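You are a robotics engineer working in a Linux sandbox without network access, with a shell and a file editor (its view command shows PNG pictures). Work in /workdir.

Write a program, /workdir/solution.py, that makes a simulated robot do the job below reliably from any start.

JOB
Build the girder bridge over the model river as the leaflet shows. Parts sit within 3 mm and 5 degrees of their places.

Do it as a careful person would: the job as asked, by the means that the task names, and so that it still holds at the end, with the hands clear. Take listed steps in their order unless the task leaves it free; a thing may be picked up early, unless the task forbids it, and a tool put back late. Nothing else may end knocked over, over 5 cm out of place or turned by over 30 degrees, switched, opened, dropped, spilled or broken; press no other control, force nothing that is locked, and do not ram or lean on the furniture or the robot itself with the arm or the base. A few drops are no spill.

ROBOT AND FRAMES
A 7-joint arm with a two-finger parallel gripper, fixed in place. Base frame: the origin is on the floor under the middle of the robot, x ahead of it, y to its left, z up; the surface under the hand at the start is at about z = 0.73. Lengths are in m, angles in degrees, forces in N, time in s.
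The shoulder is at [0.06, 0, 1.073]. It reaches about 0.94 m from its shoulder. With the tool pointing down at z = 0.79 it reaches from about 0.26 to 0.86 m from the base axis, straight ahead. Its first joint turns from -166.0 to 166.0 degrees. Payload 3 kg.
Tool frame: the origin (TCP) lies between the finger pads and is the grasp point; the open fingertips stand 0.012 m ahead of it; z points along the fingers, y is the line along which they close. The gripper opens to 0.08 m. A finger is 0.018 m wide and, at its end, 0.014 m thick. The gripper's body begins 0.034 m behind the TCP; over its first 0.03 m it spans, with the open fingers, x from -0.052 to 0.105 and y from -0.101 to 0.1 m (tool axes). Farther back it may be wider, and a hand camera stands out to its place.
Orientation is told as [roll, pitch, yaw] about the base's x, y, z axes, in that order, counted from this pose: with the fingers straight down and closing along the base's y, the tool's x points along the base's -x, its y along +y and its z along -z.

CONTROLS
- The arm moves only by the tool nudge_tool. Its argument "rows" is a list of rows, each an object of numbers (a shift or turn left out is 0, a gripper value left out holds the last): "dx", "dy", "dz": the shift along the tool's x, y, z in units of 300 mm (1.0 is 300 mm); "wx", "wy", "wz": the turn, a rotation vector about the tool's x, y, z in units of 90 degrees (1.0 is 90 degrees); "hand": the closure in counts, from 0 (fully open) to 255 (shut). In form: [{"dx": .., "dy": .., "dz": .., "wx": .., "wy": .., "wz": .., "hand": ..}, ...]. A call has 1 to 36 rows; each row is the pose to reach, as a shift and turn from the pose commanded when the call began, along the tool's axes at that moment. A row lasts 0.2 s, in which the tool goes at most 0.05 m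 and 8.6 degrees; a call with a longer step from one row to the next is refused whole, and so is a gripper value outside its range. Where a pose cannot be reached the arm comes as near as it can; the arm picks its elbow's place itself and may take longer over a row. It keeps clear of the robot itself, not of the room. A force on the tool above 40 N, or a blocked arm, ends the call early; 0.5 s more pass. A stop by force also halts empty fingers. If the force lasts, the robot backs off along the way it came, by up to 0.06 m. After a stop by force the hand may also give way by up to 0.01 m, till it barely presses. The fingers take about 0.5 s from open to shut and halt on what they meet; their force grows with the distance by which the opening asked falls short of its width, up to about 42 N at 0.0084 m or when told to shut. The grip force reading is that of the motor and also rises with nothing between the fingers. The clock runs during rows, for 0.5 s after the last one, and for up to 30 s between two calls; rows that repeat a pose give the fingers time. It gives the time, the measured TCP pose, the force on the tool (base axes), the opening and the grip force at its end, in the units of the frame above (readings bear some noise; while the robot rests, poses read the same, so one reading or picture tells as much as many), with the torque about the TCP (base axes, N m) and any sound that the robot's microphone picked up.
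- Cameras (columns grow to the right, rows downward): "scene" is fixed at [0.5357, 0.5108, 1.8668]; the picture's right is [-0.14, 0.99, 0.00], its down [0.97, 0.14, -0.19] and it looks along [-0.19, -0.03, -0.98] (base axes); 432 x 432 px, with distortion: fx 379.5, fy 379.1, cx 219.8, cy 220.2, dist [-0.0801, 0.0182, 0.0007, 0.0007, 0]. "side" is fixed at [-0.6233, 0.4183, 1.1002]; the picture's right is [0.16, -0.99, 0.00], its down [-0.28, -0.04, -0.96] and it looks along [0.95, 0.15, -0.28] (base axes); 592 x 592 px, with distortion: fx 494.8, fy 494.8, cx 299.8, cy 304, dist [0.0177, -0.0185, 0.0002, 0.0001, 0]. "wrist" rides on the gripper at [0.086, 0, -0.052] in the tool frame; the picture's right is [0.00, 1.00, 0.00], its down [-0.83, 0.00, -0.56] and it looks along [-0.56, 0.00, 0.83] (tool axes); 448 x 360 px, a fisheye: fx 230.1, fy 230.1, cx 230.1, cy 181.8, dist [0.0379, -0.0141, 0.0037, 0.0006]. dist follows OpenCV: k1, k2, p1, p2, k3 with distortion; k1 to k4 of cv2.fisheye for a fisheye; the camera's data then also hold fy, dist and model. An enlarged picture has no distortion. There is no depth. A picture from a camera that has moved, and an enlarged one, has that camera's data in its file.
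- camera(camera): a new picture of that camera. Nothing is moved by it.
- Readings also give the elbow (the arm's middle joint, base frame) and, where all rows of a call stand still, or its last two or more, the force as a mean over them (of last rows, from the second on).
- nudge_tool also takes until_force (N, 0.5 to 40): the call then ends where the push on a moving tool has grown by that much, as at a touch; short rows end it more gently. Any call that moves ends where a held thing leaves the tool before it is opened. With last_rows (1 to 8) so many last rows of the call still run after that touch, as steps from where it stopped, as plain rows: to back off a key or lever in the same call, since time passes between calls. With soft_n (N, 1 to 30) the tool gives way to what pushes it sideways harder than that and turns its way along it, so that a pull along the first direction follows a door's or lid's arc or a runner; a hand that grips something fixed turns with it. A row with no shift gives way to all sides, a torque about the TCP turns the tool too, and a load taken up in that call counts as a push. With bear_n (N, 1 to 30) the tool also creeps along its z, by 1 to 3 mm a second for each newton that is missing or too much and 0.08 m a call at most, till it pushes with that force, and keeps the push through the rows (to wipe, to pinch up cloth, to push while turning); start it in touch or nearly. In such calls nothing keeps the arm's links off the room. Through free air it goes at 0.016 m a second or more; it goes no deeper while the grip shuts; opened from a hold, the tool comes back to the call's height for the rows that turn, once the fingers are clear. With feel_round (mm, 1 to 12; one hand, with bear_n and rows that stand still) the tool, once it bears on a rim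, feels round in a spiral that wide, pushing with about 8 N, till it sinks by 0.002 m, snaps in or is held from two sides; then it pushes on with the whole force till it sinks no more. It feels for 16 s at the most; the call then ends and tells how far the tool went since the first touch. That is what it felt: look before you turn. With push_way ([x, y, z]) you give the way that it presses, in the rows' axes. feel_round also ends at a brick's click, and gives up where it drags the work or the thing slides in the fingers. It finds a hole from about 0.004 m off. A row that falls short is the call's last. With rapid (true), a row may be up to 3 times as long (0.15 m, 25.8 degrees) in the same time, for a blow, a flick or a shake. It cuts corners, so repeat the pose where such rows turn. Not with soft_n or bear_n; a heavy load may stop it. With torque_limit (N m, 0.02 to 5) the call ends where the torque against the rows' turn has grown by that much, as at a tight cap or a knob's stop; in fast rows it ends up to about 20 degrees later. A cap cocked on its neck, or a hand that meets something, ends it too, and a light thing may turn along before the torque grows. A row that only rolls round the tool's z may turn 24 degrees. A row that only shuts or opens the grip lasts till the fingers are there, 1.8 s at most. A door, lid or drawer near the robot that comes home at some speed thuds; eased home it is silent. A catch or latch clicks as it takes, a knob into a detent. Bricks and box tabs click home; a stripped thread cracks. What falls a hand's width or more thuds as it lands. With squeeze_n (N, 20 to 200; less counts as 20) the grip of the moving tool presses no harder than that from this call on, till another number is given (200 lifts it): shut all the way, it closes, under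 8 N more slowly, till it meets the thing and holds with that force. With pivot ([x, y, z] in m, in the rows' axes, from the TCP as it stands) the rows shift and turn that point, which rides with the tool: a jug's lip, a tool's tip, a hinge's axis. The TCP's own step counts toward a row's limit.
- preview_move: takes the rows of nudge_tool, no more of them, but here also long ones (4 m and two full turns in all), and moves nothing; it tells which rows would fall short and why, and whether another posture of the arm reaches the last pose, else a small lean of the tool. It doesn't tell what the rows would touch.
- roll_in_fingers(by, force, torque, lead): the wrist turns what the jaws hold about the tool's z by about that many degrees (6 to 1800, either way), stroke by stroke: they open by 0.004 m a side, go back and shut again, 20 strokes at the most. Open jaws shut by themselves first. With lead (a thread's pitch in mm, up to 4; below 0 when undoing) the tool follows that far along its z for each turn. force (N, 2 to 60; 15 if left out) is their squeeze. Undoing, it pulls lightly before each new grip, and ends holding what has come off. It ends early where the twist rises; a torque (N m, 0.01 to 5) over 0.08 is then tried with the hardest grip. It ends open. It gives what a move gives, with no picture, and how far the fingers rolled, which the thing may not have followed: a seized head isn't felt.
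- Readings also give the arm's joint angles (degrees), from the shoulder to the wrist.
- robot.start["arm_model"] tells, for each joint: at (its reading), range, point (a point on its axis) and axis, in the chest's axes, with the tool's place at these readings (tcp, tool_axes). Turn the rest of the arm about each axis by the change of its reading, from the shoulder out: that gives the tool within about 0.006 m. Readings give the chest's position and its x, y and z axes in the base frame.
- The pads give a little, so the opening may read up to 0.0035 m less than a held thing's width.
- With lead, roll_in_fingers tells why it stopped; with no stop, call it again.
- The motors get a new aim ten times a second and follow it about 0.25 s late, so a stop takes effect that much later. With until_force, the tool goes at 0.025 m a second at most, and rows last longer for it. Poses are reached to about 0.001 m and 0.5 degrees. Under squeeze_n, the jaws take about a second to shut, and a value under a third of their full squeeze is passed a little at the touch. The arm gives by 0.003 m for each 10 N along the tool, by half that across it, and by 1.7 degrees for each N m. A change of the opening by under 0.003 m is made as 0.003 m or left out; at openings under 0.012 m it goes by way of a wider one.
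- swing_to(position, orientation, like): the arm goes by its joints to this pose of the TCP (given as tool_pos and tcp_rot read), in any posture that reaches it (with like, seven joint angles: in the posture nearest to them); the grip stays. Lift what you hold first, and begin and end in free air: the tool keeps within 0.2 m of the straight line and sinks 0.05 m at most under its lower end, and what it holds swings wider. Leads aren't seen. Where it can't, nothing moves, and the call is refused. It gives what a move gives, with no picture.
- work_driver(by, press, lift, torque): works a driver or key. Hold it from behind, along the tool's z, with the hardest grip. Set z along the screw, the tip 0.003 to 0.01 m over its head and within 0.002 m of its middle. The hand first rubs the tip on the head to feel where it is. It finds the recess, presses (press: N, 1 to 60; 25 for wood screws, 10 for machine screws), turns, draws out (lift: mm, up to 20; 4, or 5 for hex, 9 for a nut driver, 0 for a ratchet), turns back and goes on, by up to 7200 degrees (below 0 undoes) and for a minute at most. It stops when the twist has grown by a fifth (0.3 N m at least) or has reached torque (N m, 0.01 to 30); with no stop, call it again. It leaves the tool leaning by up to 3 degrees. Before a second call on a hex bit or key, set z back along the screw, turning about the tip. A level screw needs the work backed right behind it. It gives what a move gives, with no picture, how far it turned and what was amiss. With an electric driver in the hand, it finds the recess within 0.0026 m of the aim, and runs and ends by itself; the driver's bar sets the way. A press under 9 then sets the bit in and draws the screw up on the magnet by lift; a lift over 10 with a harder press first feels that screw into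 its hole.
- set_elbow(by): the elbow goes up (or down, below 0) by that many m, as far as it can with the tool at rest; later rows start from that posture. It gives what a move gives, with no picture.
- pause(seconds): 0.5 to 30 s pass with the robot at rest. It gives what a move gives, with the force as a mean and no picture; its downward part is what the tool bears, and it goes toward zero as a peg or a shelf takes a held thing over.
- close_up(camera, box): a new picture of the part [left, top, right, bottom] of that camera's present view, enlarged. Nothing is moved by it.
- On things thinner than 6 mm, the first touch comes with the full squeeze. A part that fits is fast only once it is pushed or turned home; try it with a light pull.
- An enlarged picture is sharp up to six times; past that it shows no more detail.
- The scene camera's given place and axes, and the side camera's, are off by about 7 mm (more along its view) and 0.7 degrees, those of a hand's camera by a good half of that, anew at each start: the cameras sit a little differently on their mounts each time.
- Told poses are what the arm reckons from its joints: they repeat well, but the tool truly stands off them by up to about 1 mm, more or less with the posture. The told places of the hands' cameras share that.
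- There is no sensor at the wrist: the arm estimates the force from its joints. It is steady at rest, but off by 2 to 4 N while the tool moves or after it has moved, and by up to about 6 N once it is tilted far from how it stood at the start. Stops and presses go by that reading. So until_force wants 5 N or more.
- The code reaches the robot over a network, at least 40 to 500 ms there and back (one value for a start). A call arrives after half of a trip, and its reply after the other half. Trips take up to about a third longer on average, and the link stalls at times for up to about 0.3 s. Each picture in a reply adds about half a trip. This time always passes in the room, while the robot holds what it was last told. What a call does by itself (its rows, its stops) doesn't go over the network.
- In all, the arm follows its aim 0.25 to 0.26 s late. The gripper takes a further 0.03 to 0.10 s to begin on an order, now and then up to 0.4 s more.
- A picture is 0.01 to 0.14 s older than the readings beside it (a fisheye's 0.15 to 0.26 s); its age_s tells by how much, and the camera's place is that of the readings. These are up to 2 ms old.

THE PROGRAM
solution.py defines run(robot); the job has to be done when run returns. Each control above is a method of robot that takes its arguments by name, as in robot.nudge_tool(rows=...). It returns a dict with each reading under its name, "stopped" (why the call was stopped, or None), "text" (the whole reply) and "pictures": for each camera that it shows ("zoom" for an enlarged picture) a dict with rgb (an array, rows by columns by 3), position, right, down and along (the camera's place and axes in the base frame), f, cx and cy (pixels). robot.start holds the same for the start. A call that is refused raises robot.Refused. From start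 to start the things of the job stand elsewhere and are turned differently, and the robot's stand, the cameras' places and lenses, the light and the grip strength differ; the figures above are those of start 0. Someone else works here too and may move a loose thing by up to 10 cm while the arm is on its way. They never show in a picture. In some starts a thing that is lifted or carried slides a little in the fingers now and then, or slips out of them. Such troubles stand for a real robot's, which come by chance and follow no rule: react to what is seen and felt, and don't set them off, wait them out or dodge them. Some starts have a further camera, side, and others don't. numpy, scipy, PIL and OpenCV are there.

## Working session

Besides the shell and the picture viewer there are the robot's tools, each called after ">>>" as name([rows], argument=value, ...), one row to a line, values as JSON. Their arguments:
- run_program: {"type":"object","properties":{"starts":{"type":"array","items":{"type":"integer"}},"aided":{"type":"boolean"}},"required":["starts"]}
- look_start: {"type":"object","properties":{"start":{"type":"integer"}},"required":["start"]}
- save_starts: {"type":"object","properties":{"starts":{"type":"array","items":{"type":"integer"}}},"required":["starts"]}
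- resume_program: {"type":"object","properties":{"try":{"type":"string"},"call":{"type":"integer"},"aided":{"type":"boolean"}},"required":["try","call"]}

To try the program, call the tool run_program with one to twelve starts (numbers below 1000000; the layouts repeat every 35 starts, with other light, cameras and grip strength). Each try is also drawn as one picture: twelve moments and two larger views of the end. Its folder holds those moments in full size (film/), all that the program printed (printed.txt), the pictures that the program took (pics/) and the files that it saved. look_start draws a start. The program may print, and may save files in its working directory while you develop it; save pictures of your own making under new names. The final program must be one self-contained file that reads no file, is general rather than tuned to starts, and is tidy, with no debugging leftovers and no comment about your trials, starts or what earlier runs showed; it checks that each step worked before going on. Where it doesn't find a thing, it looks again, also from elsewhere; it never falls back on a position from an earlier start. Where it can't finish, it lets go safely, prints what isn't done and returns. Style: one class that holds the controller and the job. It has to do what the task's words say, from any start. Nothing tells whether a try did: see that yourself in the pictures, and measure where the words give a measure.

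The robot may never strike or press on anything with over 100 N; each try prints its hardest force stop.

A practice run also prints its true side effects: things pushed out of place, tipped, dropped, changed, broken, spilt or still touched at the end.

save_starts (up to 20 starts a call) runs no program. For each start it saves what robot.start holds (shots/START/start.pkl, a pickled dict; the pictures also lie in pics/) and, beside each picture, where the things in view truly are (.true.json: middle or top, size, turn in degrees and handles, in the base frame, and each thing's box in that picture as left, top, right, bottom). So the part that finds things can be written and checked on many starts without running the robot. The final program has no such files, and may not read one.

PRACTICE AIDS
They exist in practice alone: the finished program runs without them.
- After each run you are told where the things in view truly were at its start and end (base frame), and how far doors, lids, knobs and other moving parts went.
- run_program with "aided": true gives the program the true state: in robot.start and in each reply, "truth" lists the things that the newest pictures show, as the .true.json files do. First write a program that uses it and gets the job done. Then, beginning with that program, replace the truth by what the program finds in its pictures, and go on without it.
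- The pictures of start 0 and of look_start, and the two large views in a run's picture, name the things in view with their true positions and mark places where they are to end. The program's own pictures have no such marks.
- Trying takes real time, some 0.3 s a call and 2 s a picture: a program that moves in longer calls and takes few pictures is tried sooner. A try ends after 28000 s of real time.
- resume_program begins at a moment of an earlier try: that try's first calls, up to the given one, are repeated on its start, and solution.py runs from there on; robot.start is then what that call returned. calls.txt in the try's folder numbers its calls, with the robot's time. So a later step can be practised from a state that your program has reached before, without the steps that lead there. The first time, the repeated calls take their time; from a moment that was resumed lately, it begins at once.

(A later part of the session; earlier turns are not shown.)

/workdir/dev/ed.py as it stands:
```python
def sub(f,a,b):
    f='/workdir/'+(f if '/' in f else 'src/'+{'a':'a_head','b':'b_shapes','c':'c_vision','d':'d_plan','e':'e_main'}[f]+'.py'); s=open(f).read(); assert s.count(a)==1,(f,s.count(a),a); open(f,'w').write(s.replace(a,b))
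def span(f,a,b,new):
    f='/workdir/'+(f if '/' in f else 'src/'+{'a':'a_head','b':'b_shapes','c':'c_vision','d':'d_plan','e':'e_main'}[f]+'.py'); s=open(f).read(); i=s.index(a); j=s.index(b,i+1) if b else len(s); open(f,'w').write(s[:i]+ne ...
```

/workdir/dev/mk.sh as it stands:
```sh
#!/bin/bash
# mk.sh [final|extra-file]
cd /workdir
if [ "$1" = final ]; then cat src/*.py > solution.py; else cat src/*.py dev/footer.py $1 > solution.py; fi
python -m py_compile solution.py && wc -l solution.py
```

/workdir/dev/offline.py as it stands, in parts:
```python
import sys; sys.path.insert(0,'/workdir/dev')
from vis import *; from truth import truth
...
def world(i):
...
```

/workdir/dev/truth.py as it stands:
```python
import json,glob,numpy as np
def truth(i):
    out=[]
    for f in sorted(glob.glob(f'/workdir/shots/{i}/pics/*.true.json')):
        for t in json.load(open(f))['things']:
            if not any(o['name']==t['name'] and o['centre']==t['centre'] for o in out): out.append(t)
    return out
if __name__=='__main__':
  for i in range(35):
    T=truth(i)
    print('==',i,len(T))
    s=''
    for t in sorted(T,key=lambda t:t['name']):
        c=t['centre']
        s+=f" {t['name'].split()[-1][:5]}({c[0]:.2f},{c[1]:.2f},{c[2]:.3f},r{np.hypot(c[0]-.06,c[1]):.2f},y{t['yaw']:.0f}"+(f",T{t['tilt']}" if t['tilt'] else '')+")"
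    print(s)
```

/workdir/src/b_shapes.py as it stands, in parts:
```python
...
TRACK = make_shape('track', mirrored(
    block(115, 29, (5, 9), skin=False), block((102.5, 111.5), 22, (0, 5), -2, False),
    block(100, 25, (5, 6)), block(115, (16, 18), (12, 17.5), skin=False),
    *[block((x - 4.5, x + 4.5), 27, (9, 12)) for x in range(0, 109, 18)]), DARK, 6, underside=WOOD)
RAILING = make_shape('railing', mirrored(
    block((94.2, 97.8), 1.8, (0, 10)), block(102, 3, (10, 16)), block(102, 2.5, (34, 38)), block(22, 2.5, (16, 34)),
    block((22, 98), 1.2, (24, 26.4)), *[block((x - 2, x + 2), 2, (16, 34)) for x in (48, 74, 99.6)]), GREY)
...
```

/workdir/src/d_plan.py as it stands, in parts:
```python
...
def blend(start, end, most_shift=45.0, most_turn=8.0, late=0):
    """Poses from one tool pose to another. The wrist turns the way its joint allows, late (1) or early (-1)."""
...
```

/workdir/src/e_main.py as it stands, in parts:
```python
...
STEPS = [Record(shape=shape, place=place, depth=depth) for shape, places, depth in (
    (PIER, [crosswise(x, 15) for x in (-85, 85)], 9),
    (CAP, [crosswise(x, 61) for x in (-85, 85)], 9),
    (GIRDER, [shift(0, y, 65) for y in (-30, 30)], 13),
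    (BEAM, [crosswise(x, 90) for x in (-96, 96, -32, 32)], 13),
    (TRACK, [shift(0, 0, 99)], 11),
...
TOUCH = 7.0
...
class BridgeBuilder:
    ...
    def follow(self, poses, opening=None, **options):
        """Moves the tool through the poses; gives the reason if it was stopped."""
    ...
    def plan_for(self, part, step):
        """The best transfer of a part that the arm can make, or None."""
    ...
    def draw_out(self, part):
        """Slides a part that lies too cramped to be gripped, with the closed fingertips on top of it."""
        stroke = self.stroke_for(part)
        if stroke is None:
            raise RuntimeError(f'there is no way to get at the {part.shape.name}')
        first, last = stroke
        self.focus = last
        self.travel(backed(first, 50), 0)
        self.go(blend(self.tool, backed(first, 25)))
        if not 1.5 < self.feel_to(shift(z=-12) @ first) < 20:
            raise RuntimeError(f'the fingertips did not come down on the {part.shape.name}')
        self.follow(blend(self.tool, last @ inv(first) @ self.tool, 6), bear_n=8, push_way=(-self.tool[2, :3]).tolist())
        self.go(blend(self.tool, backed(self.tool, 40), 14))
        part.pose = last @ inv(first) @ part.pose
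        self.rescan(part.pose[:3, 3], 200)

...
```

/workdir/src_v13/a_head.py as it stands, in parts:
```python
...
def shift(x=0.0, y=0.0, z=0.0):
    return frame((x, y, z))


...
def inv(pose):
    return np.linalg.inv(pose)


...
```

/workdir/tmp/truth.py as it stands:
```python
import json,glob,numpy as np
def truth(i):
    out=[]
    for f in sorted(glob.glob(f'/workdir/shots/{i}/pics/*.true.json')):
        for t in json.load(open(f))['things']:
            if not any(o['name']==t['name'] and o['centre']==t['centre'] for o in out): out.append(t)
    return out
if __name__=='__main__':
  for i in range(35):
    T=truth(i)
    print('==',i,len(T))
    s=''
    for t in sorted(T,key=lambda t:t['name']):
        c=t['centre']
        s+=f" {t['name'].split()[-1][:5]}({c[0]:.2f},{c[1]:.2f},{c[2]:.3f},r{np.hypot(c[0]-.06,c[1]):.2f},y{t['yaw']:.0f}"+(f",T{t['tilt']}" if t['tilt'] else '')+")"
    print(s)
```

>>> resume_program(try="054_start2027", call=371)

```text
start 2027: the program ran to its end; ended at 553 s after 3 calls; force stops 0; side effects: none; picture: runs/056_start2027/film.png
truly, at the start (base frame, m): river base middle [0.382, 0.464, 0.742], turned 54.0 degrees; stone pier middle [-0.019, 0.701, 0.764], turned -176.0 degrees; pier cap middle [0.076, 0.643, 0.746], turned -50.0 degrees; plate girder middle [0.258, 0.759, 0.757], turned -50.0 degrees; cross beam middle [0.145, 0.709, 0.748], turned 59.0 degrees; cross beam middle [0.218, 0.599, 0.748], turned 165.0 degrees; bridge railing middle [0.226, 0.732, 0.758], turned -50.0 degrees; stone pier middle [0.594, 0.135, 0.765], turned -50.0 degrees; pier cap middle [0.519, 0.164, 0.746], turned -81.0 degrees; plate girder middle [0.697, 0.347, 0.757], turned -50.0 degrees; cross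 beam middle [0.51, 0.237, 0.748], turned -50.0 degrees; cross beam middle [0.477, 0.277, 0.748], turned -50.0 degrees; bridge railing middle [0.664, 0.32, 0.758], turned -50.0 degrees; track deck middle [0.614, 0.279, 0.747], turned -50.0 degrees; bridge deck board middle [0.607, 0.273, 0.743], turned -50.0 degrees
truly, at the end (base frame, m): river base middle [0.382, 0.464, 0.742], turned 54.0 degrees; stone pier middle [0.432, 0.533, 0.773], turned -126.0 degrees; pier cap middle [0.433, 0.532, 0.8], turned -126.0 degrees; plate girder middle [0.358, 0.482, 0.815], turned -126.0 degrees; cross beam middle [0.401, 0.49, 0.831], turned 54.0 degrees; cross beam middle [0.439, 0.541, 0.831], turned -126.0 degrees; bridge railing middle [0.419, 0.437, 0.85], turned -126.0 degrees; stone pier middle [0.331, 0.396, 0.773], turned 53.0 degrees; pier cap middle [0.332, 0.396, 0.8], turned 54.0 degrees; plate girder middle [0.407, 0.447, 0.815], turned -126.0 degrees; cross beam middle [0.364, 0.439, 0.831], turned 54.0 degrees; cross beam middle [0.326, 0.387, 0.831], turned 54.0 degrees; bridge railing middle [0.537, 0.396, 0.738], turned -136.0 degrees; track deck middle [0.382, 0.463, 0.838], turned -126.0 degrees; bridge deck board middle [0.609, 0.274, 0.743], turned -50.0 degrees; bridge leaflet middle [0.705, 0.68, 0.863], turned -61.0 degrees
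[473.4 386.5 753] [-1.2, -2.9, 0.6]
stopped in row 17: the force on the tool changed by as much as was asked; the commanded pose now lies on the row's line, as far along as the tool got
[552 407.9 751.9] [-3.2, -0.7, 3.8]
```

```bash
cd /workdir && python - <<'E'
import sys; sys.path.insert(0,'/workdir/dev')
from ed import *
sub('e', """        self.follow(blend(self.tool, last @ inv(first) @ self.tool, 6), bear_n=8, push_way=(-self.tool[2, :3]).tolist())
""", """        pressed = shift(z=-2) @ self.tool
        self.follow([pressed] + blend(pressed, last @ inv(first) @ pressed, 6), until_force=2 * TOUCH)
""")
E
dev/mk.sh final; python dev/unused.py; cat dev/offline.py | head -60
```

```text
1761 solution.py
unused ['__init__']
unread fields set()
[]
no doc ['__init__', 'fingers_room', 'exposure', 'seated']
import sys; sys.path.insert(0,'/workdir/dev')
from vis import *; from truth import truth
G=load(); globals().update({k:v for k,v in G.items() if not k.startswith('__')})
NAMES={'stone pier':(PIER,90),'pier cap':(CAP,90),'cross beam':(BEAM,90),'plate girder':(GIRDER,0),'bridge railing':(RAILING,0),'track deck':(TRACK,0),'river base':(BASE,0)}
def true_pose(t):
    """approximate: tilt direction unknown"""
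    sh,dy=NAMES[t['name']]; c=np.array(t['centre'])*1000
    up=Y if t['tilt']>60 else Z
    p=shift(*c[:2])@turn(Z,t['yaw']+dy)@resting(sh,90*up[1],0,0)
    p[2,3]+=c[2]-apply(p,sh.middle)[2]
    return sh,p
class Fake:
    Refused=ValueError
    def __init__(s,i): s.start=pickle.load(open(f'/workdir/shots/{i}/start.pkl','rb'))
def world(i):
    b=BridgeBuilder(Fake(i)); T=truth(i); b.reachable=lambda tools:True
    for t in T:
        if t['name']=='river base': b.base=levelled(true_pose(t)[1])
        elif t['name'] in NAMES:
            sh,p=true_pose(t); b.loose.append(Record(shape=sh,pose=p,tilt=t['tilt'],score=.7))
            if sh is GIRDER: b.boards.append(board_under(p))
        elif 'leaflet' in t['name']:
            b.room_things.append((LEAFLET,shift(*np.array(t['centre'])*1000)@turn(Z,t['yaw'])@shift(0,-96.5,-133)@LEAFLET_LEAN))
    r=min(b.boards,key=lambda p:heading(p[:3,3]-SHOULDER))
    s=np.sign(r[:3,0]@(r[:3,3]-b.base[:3,3]))
    b.room_things.append((WALL,r@turn(Z,-90*s)@shift(0,288,0)))
    return b
def ps(p):
    return f'{p[:3,3].round(1)}{Rotation.from_matrix(p[:3,:3]).as_euler("xyz",degrees=True).round(0)}'
SH={s.name:s for s in (BASE,PIER,CAP,GIRDER,BEAM,TRACK,RAILING,BOARD,LEAFLET)}; SH['wall']=WALL
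def logs(run): return pickle.load(open(f'/workdir/runs/{run}/log.pkl','rb'))
def restore(st):
    b=BridgeBuilder(Fake(0)); b.reachable=lambda t:True; b.base=st['base']; b.boards=st['boards']; b.tool=st['tool']; b.mount=st['mount']
    b.loose=[Record(shape=SH[n],pose=p,score=.5,merit=.1) for n,p in st['loose']]; b.built=[s for s in STEPS if any(n==s.shape.name and np.allclose(p,s.place) for n,p in st['built'])]
    b.pending=[s for s in STEPS if not any(s is t for t in b.built)]
    b.room_things+=[(SH[n],p) for n,p in st['room']]
    if st['held']: b.held=Record(shape=SH[st['held'][0]],pose=st['held'][1])
    return b
def view_of(P):
    pic=P['pic'] if P['pic']['rgb'].ndim==3 else dict(P['pic'],rgb=cv2.imdecode(P['pic']['rgb'],1))
    v=make_view(pic,P['mount']); v.hand=[(make_hand(P['width'],False),P['tool'])] if P['call']>1 else []; return v
def show(run,ids,out='/workdir/tmp/a.png',cols=3,scale=1,fits=False,bare=False):
    ims=[]
    for r,i in ([(run,i) for i in ids] if run else ids):
        P,F=logs(r); v=view_of(P[i]); st=next((P[k]['state'] for k in list(range(i,len(P)))+list(range(i,0,-1)) if 'state' in P[k])); b=restore(st)
        T=[t for t in b.things() if t[0] is not BOARD]+(b.load(P[i]['tool']) if b.held else [])
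        if fits: T=[(SH[f[1]],f[2],f'{f[3]:.2f}',(0,0,255)) for f in F if f[0]==i and f[1] in SH]
        im=draw(G,v,[] if bare else T,scale,others=[] if fits else T); cv2.putText(im,f'{r} {i} {P[i]["where"]}',(3,12),0,.4,(0,255,255)); ims.append(im)
    tile(ims,cols,out)
if __name__=='__main__':
  for i in map(int,sys.argv[1:]) if sys.argv[1:] else range(35):
    b=world(i); out=[]; t0=time.time()
    for step in STEPS:
        for n in range(4):
            c=[p for p in b.loose if p.shape is step.shape]
            if not c: out.append('none'); b.built.append(step); break
            part=max(c,key=lambda part: part.pose[2, 2] - gap(part.pose, b.base @ step.place)[0] / 2000)
            plan=b.plan_for(part,step)
            if not plan: out.append(f'FAIL:{step.shape.name}'); b.loose=[p for p in b.loose if p is not part]; b.built.append(step); break
            b.tool=plan.goal@plan.grasp
```

```bash
cd /workdir && sed -n 60,80p dev/offline.py; (OMP_NUM_THREADS=1 timeout 540 python dev/offline.py $(seq 0 2 34) > /tmp/o1.txt 2>&1 &  OMP_NUM_THREADS=1 timeout 540 python dev/offline.py $(seq 1 2 34) > /tmp/o2.txt 2>&1; wait); cat /tmp/o1.txt /tmp/o2.txt | cut -c1-330
```

```text
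            b.tool=plan.goal@plan.grasp
            pitch=np.degrees(np.arccos(-b.tool[2,2]))
            out.append(f'{step.shape.name[:2]}{"" if plan.step else "S"}:{plan.cost:.1f}'+(f'/p{pitch:.0f}' if pitch>1 else ''))
            if plan.step: b.loose=[p for p in b.loose if p is not part]; b.built.append(step); break
            part.pose=plan.goal
    print(i,' '.join(out),f'{time.time()-t0:.0f}s',flush=True)
0 pi:0.3 piS:11.0/p40 pi:2.4/p35 ca:0.2 ca:0.2 gi:0.3 gi:3.9/p10 cr:0.2 cr:0.2 cr:0.3 cr:0.1 tr:1.6 ra:1.6 ra:2.0/p10 10s
2 pi:0.2 pi:0.1 ca:0.0 ca:5.1/p5 gi:0.9/p20 gi:3.9/p10 cr:0.2 cr:0.1 cr:0.1 cr:0.0 tr:2.1 ra:1.5 ra:1.5 3s
4 pi:0.3 pi:0.3 ca:0.3 ca:0.3 gi:0.4 gi:0.6/p10 cr:0.1 cr:0.3 cr:0.3 cr:0.3 tr:1.8 ra:1.5 ra:1.3 3s
6 pi:0.3 pi:0.1 ca:0.2 ca:0.1 gi:0.2 gi:0.4 cr:0.1 cr:0.3 cr:0.2 cr:0.2 tr:2.3 ra:1.4 ra:1.6 3s
8 pi:0.2 pi:0.2 ca:0.7/p10 ca:0.2 gi:0.1 gi:0.3 cr:0.7 cr:6.3 cr:0.1 cr:0.1 tr:1.5 ra:1.3 ra:1.5 7s
10 pi:0.0 pi:0.2 ca:1.3 ca:0.0 gi:0.2 gi:0.1 cr:0.2 cr:1.3 cr:0.1 cr:0.1 tr:2.0 ra:1.3 ra:1.3 3s
12 pi:0.3 pi:0.2 ca:2.2 ca:0.1 gi:0.2 gi:0.2 cr:0.3 cr:0.2 cr:0.1 cr:0.3 tr:1.7 ra:1.4 ra:1.5 3s
14 pi:0.4 pi:1.3/p20 ca:0.2 ca:0.2 gi:0.2 gi:3.4/p10 cr:14.2/p46 cr:0.3 cr:0.2 cr:0.2 tr:2.2/p10 ra:1.5 ra:1.7 35s
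/workdir/dev/offline.py:61: RuntimeWarning: invalid value encountered in arccos
  pitch=np.degrees(np.arccos(-b.tool[2,2]))
16 pi:0.2 pi:0.3 ca:0.3 ca:0.1 gi:0.2 gi:0.3 cr:0.2 cr:0.1 cr:0.2 cr:0.3 tr:2.0 ra:1.4 ra:1.4 3s
18 pi:0.7/p10 pi:0.3 ca:0.2 ca:0.2 gi:1.2/p10 gi:0.3 cr:0.1 cr:0.3 cr:0.2 cr:0.1 tr:2.0 ra:1.4 ra:1.6 3s
20 pi:0.2 pi:0.7/p10 ca:0.1 ca:0.4 gi:0.3 gi:2.1/p10 cr:0.1 cr:0.2 cr:0.2 cr:0.3 tr:2.1 ra:1.3 ra:1.3 3s
22 pi:0.3 pi:0.2 ca:0.0 ca:1.0 gi:1.2/p10 gi:0.4 cr:1.4 cr:0.3 cr:0.2 cr:1.0/p10 tr:1.6 ra:1.4 ra:1.6 3s
24 pi:0.2 pi:0.4 ca:3.0 ca:0.3 gi:3.2/p20 gi:2.2/p10 cr:0.2 cr:0.2 cr:0.2 cr:0.0 tr:1.9 ra:1.5 ra:1.4 3s
26 pi:0.1 pi:0.0 ca:4.8 ca:1.0 gi:0.3 gi:2.2/p10 cr:0.2 cr:0.4 cr:0.2 cr:0.2 tr:2.0 ra:1.5 ra:1.5 3s
28 pi:0.1 pi:0.0 ca:0.8 ca:0.2 gi:0.1 gi:0.2 cr:0.2 cr:0.2 cr:0.1 cr:0.2 tr:2.0 ra:1.5 ra:1.5 3s
30 pi:0.3 pi:0.1 ca:0.1 ca:0.2 gi:0.2 gi:0.2 cr:0.6/p10 cr:0.4 cr:0.0 cr:0.2 tr:1.6 ra:1.6 ra:1.4 3s
32 pi:0.2 pi:0.3 ca:0.3 ca:0.1 gi:0.2 gi:0.7/p10 cr:0.2 cr:0.3 cr:0.3 cr:0.1 tr:2.1 ra:1.5 ra:1.4 3s
34 pi:0.4 piS:8.6/p55 pi:3.0/p30 ca:0.2 ca:0.3 gi:2.1/p10 gi:1.5/p20 cr:0.2 cr:3.6 cr:0.1 cr:0.1 tr:2.2 ra:1.3 ra:1.6 6s
1 pi:0.3 pi:0.0 ca:0.2 ca:0.2 gi:0.2 gi:0.4 cr:0.1 cr:0.3 cr:0.2 cr:0.5 tr:1.9 ra:1.5 ra:1.6 3s
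3 pi:0.3 pi:5.1/p25 ca:1.3 ca:0.2 gi:1.2/p10 gi:0.3 cr:0.1 cr:0.0 cr:0.3 crS:14.9 crS:8.7/p60 cr:2.0/p30 tr:1.9 ra:1.3 ra:1.5 39s
5 pi:0.2 pi:0.1 ca:2.0 ca:0.1 gi:0.3 gi:0.7/p10 cr:0.1 cr:0.2 cr:0.2 cr:0.7 tr:1.6 ra:1.5 ra:1.5 3s
/workdir/dev/offline.py:61: RuntimeWarning: invalid value encountered in arccos
  pitch=np.degrees(np.arccos(-b.tool[2,2]))
7 pi:0.3 pi:0.2 ca:0.3 ca:0.1 gi:3.3/p10 gi:2.4/p20 cr:0.3 cr:0.1 cr:0.2 cr:0.3 tr:1.6 ra:1.5 ra:1.4 3s
9 pi:0.3 pi:0.2 ca:0.2 ca:0.6 gi:1.2/p20 gi:2.6/p10 cr:0.2 cr:0.1 cr:0.3 cr:0.2 tr:1.9 ra:1.6 ra:1.4 3s
11 pi:0.3 pi:0.2 ca:0.2 ca:0.1 gi:0.2 gi:0.1 cr:0.5 cr:0.3 cr:0.2 cr:0.3 tr:1.8 ra:1.5 ra:1.3 3s
13 pi:0.2 pi:0.0 ca:0.1 ca:0.2 gi:0.2 gi:0.3 cr:0.1 cr:0.0 cr:0.3 cr:0.3 tr:1.6 ra:1.4 ra:1.5 3s
15 pi:0.3 pi:0.1 ca:0.1 ca:0.1 gi:2.0/p10 gi:0.3 cr:0.2 cr:0.1 cr:0.2 cr:0.2 tr:1.9 ra:1.5 ra:1.5 3s
17 pi:0.2 pi:0.4 ca:0.4 ca:0.1 gi:3.4/p10 gi:0.1 cr:0.2 cr:0.7 cr:0.0 cr:0.1 tr:2.0 ra:1.3 ra:1.3 3s
19 pi:0.2 pi:0.1 ca:0.1 ca:0.0 gi:0.2 gi:0.1 cr:0.1 cr:0.1 cr:0.1 cr:0.2 tr:6.2/p10 ra:1.5 ra:1.3 4s
21 pi:0.5 piS:16.2/p45 pi:5.4/p30 ca:1.0 ca:0.1 gi:0.2 gi:4.0/p10 cr:0.2 cr:0.1 cr:0.1 cr:0.2 tr:2.2 ra:1.3 ra:1.9/p10 9s
23 pi:0.3 pi:0.2 ca:0.2 ca:0.1 gi:1.2/p20 gi:3.7/p10 cr:0.2 cr:0.2 cr:0.2 cr:0.6/p10 tr:1.8 ra:1.6 ra:1.5 3s
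25 pi:0.2 pi:0.2 ca:0.2 ca:0.3 gi:0.3 gi:0.8/p10 cr:0.4 cr:0.1 cr:0.2 cr:0.5 tr:2.2 ra:1.5 ra:1.5 3s
27 pi:0.2 piS:13.0/p11 piS:7.6/p45 pi:1.9/p35 ca:0.2 ca:0.4 gi:0.2 gi:2.1/p10 cr:0.2 cr:0.2 cr:0.2 cr:0.1 tr:1.6 ra:1.5 ra:1.5 12s
29 pi:0.1 pi:0.1 ca:0.2 ca:0.1 gi:0.1 gi:0.1 cr:0.2 cr:0.1 cr:0.3 cr:0.2 tr:2.6 ra:1.3 ra:1.3 3s
31 pi:0.2 pi:0.1 ca:0.3 ca:0.1 gi:0.2 gi:1.5/p10 cr:0.2 cr:0.3 cr:0.4 crS:17.7/p46 cr:3.1/p30 tr:1.5 ra:1.3 ra:1.3 29s
33 pi:0.3 pi:0.0 ca:0.1 ca:0.2 gi:0.1 gi:0.4 cr:0.2 cr:0.1 cr:0.1 cr:0.2 tr:1.8 ra:1.5 ra:1.7 3s
```

```bash
cd /workdir && head -12 dev/vis.py; cat > /tmp/tr.py <<'E'
import sys; sys.path.insert(0,'/workdir/dev')
from offline import *
out=[]
for i in range(35):
    b=world(i)
    b.loose=[p for p in b.loose if p.shape is TRACK or p.shape is RAILING]
    b.built=STEPS[:10]; b.pending=STEPS[10:]
    part=[p for p in b.loose if p.shape is TRACK][0]
    plan=b.plan_for(part,STEPS[10])
    out.append(f'{i}:{plan.cost:.1f} {plan.grasp[:3,3].round(1).tolist()} w{plan.width}')
print('; '.join(out))
E
OMP_NUM_THREADS=1 python /tmp/tr.py; diff <(cat src_v13/*.py) <(cat src/*.py) | grep -n "TRACK" | head -20
```

```text
import sys,pickle,cv2,numpy as np,time,glob
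def load(*parts):
    g={}
    exec(compile(''.join(open(f).read() for f in sorted(glob.glob('/workdir/src/*.py')) if not parts or f.split('/')[-1][0] in parts),'bridge','exec'),g)
    mv=g['make_view']
    def make_view(pic,*a): v=mv(pic,*a); v.rgb=pic['rgb']; return v
    g['make_view']=make_view; np.set_printoptions(suppress=True,linewidth=200,precision=2); return g
def draw(G,view,things,scale=2,others=(),gam=1.0):
    im=cv2.resize((255*(view.rgb/255.)**gam).astype(np.uint8)[:,:,::-1],None,fx=scale,fy=scale,interpolation=cv2.INTER_CUBIC)
    for t in things:
        shape,pose=t[:2]; col=t[3] if len(t)>3 else (0,255,0)
        idx=G['visible_edges'](view,shape,pose,others)
0:1.8 [0.0, 0.0, 15.6] w58.0; 1:1.9 [0.0, 0.0, 15.6] w58.0; 2:2.0 [0.0, 0.0, 15.6] w58.0; 3:1.9 [0.0, 0.0, 15.6] w58.0; 4:2.0 [0.0, 0.0, 15.6] w58.0; 5:1.7 [0.0, 0.0, 15.6] w58.0; 6:2.2 [0.0, 0.0, 15.6] w58.0; 7:1.5 [0.0, 0.0, 15.6] w58.0; 8:1.5 [0.0, 0.0, 15.6] w58.0; 9:1.9 [0.0, 0.0, 15.6] w58.0; 10:2.0 [0.0, 0.0, 15.6] w58.0; 11:1.8 [0.0, 0.0, 15.6] w58.0; 12:1.6 [0.0, 0.0, 15.6] w58.0; 13:1.8 [0.0, 0.0, 15.6] w58.0; 14:2.0 [0.0, 0.0, 17.0] w58.0; 15:2.1 [0.0, 0.0, 15.6] w58.0; 16:1.9 [0.0, 0.0, 15.6] w58.0; 17:2.0 [0.0, 0.0, 15.6] w58.0; 18:1.9 [0.0, 0.0, 15.6] w58.0; 19:6.1 [-84.0, 0.0, 17.0] w58.0; 20:2.2 [0.0, 0.0, 15.6] w58.0; 21:2.4 [0.0, 0.0, 15.6] w58.0; 22:1.7 [0.0, 0.0, 15.6] w58.0; 23:2.1 [0.0, 0.0, 15.6] w58.0; 24:1.9 [0.0, 0.0, 15.6] w58.0; 25:2.4 [0.0, 0.0, 15.6] w58.0; 26:2.1 [0.0, 0.0, 15.6] w58.0; 27:1.7 [0.0, 0.0, 15.6] w58.0; 28:1.9 [0.0, 0.0, 15.6] w58.0; 29:2.5 [0.0, 0.0, 15.6] w58.0; 30:1.6 [0.0, 0.0, 15.6] w58.0; 31:1.6 [0.0, 0.0, 15.6] w58.0; 32:2.3 [0.0, 0.0, 15.6] w58.0; 33:1.8 [0.0, 0.0, 15.6] w58.0; 34:2.3 [0.0, 0.0, 15.6] w58.0
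57:>     return slender(shape) or shape is TRACK
66:<     if shape is TRACK and roll == 0:
70:>     if shape is TRACK and roll % 180 == 0:
74:<     return [(both.max(), 5.4 if shape is TRACK and roll % 180 == 0 else min(np.ptp(both) - 1.5, deepest))]
103:>                     + (9 if shape is TRACK else 4) * (not sure))
124:<         slack = shift(z=0.4 if part.shape is TRACK else 0)
126:>         slack, play = (shift(z=0.4), 0) if part.shape is TRACK else (shift(), 6)
```

```bash
cd /workdir && mkdir -p /tmp/d13 && cp dev/vis.py dev/offline.py dev/truth.py /tmp/d13/ && sed -i "s#/workdir/src/#/workdir/src_v13/#" /tmp/d13/vis.py && sed -i "s#sys.path.insert(0,'/workdir/dev')#sys.path.insert(0,'/tmp/d13')#" /tmp/d13/offline.py && sed "s#/workdir/dev#/tmp/d13#; s/range(35)/(14,19,29)/" /tmp/tr.py > /tmp/tr13.py && OMP_NUM_THREADS=1 python /tmp/tr13.py; rm -rf src_v14; cp -r src src_v14; dev/mk.sh final; tail -5 solution.py
```

```text
14:2.0 [0.0, 0.0, 17.0] w58.0; 19:4.8 [-14.0, 0.0, 24.9] w36.0; 29:2.5 [0.0, 0.0, 15.6] w58.0
1761 solution.py
        print(f'Not built in: {undone}.' if undone else 'The bridge is built.')


def run(robot):
    BridgeBuilder(robot).run()
```

```bash
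cd /workdir && python - <<'E'
import sys; sys.path.insert(0,'/workdir/dev')
from ed import *
sub('d', "(9 if shape is TRACK else 4) * (not sure))", "(9 if shape is TRACK and pitch else 4) * (not sure))")
E
OMP_NUM_THREADS=1 python /tmp/tr.py; rm -rf src_v14; cp -r src src_v14; dev/mk.sh final; python dev/unused.py; cp solution.py dev/solution_057.py
```

```text
0:1.8 [0.0, 0.0, 15.6] w58.0; 1:1.9 [0.0, 0.0, 15.6] w58.0; 2:2.0 [0.0, 0.0, 15.6] w58.0; 3:1.9 [0.0, 0.0, 15.6] w58.0; 4:2.0 [0.0, 0.0, 15.6] w58.0; 5:1.7 [0.0, 0.0, 15.6] w58.0; 6:2.2 [0.0, 0.0, 15.6] w58.0; 7:1.5 [0.0, 0.0, 15.6] w58.0; 8:1.5 [0.0, 0.0, 15.6] w58.0; 9:1.9 [0.0, 0.0, 15.6] w58.0; 10:2.0 [0.0, 0.0, 15.6] w58.0; 11:1.8 [0.0, 0.0, 15.6] w58.0; 12:1.6 [0.0, 0.0, 15.6] w58.0; 13:1.8 [0.0, 0.0, 15.6] w58.0; 14:2.0 [0.0, 0.0, 17.0] w58.0; 15:2.1 [0.0, 0.0, 15.6] w58.0; 16:1.9 [0.0, 0.0, 15.6] w58.0; 17:2.0 [0.0, 0.0, 15.6] w58.0; 18:1.9 [0.0, 0.0, 15.6] w58.0; 19:4.8 [-14.0, 0.0, 24.9] w36.0; 20:2.2 [0.0, 0.0, 15.6] w58.0; 21:2.4 [0.0, 0.0, 15.6] w58.0; 22:1.7 [0.0, 0.0, 15.6] w58.0; 23:2.1 [0.0, 0.0, 15.6] w58.0; 24:1.9 [0.0, 0.0, 15.6] w58.0; 25:2.4 [0.0, 0.0, 15.6] w58.0; 26:2.1 [0.0, 0.0, 15.6] w58.0; 27:1.7 [0.0, 0.0, 15.6] w58.0; 28:1.9 [0.0, 0.0, 15.6] w58.0; 29:2.5 [0.0, 0.0, 15.6] w58.0; 30:1.6 [0.0, 0.0, 15.6] w58.0; 31:1.6 [0.0, 0.0, 15.6] w58.0; 32:2.3 [0.0, 0.0, 15.6] w58.0; 33:1.8 [0.0, 0.0, 15.6] w58.0; 34:2.3 [0.0, 0.0, 15.6] w58.0
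1761 solution.py
unused ['__init__']
unread fields set()
[]
no doc ['__init__', 'fingers_room', 'exposure', 'seated']
```

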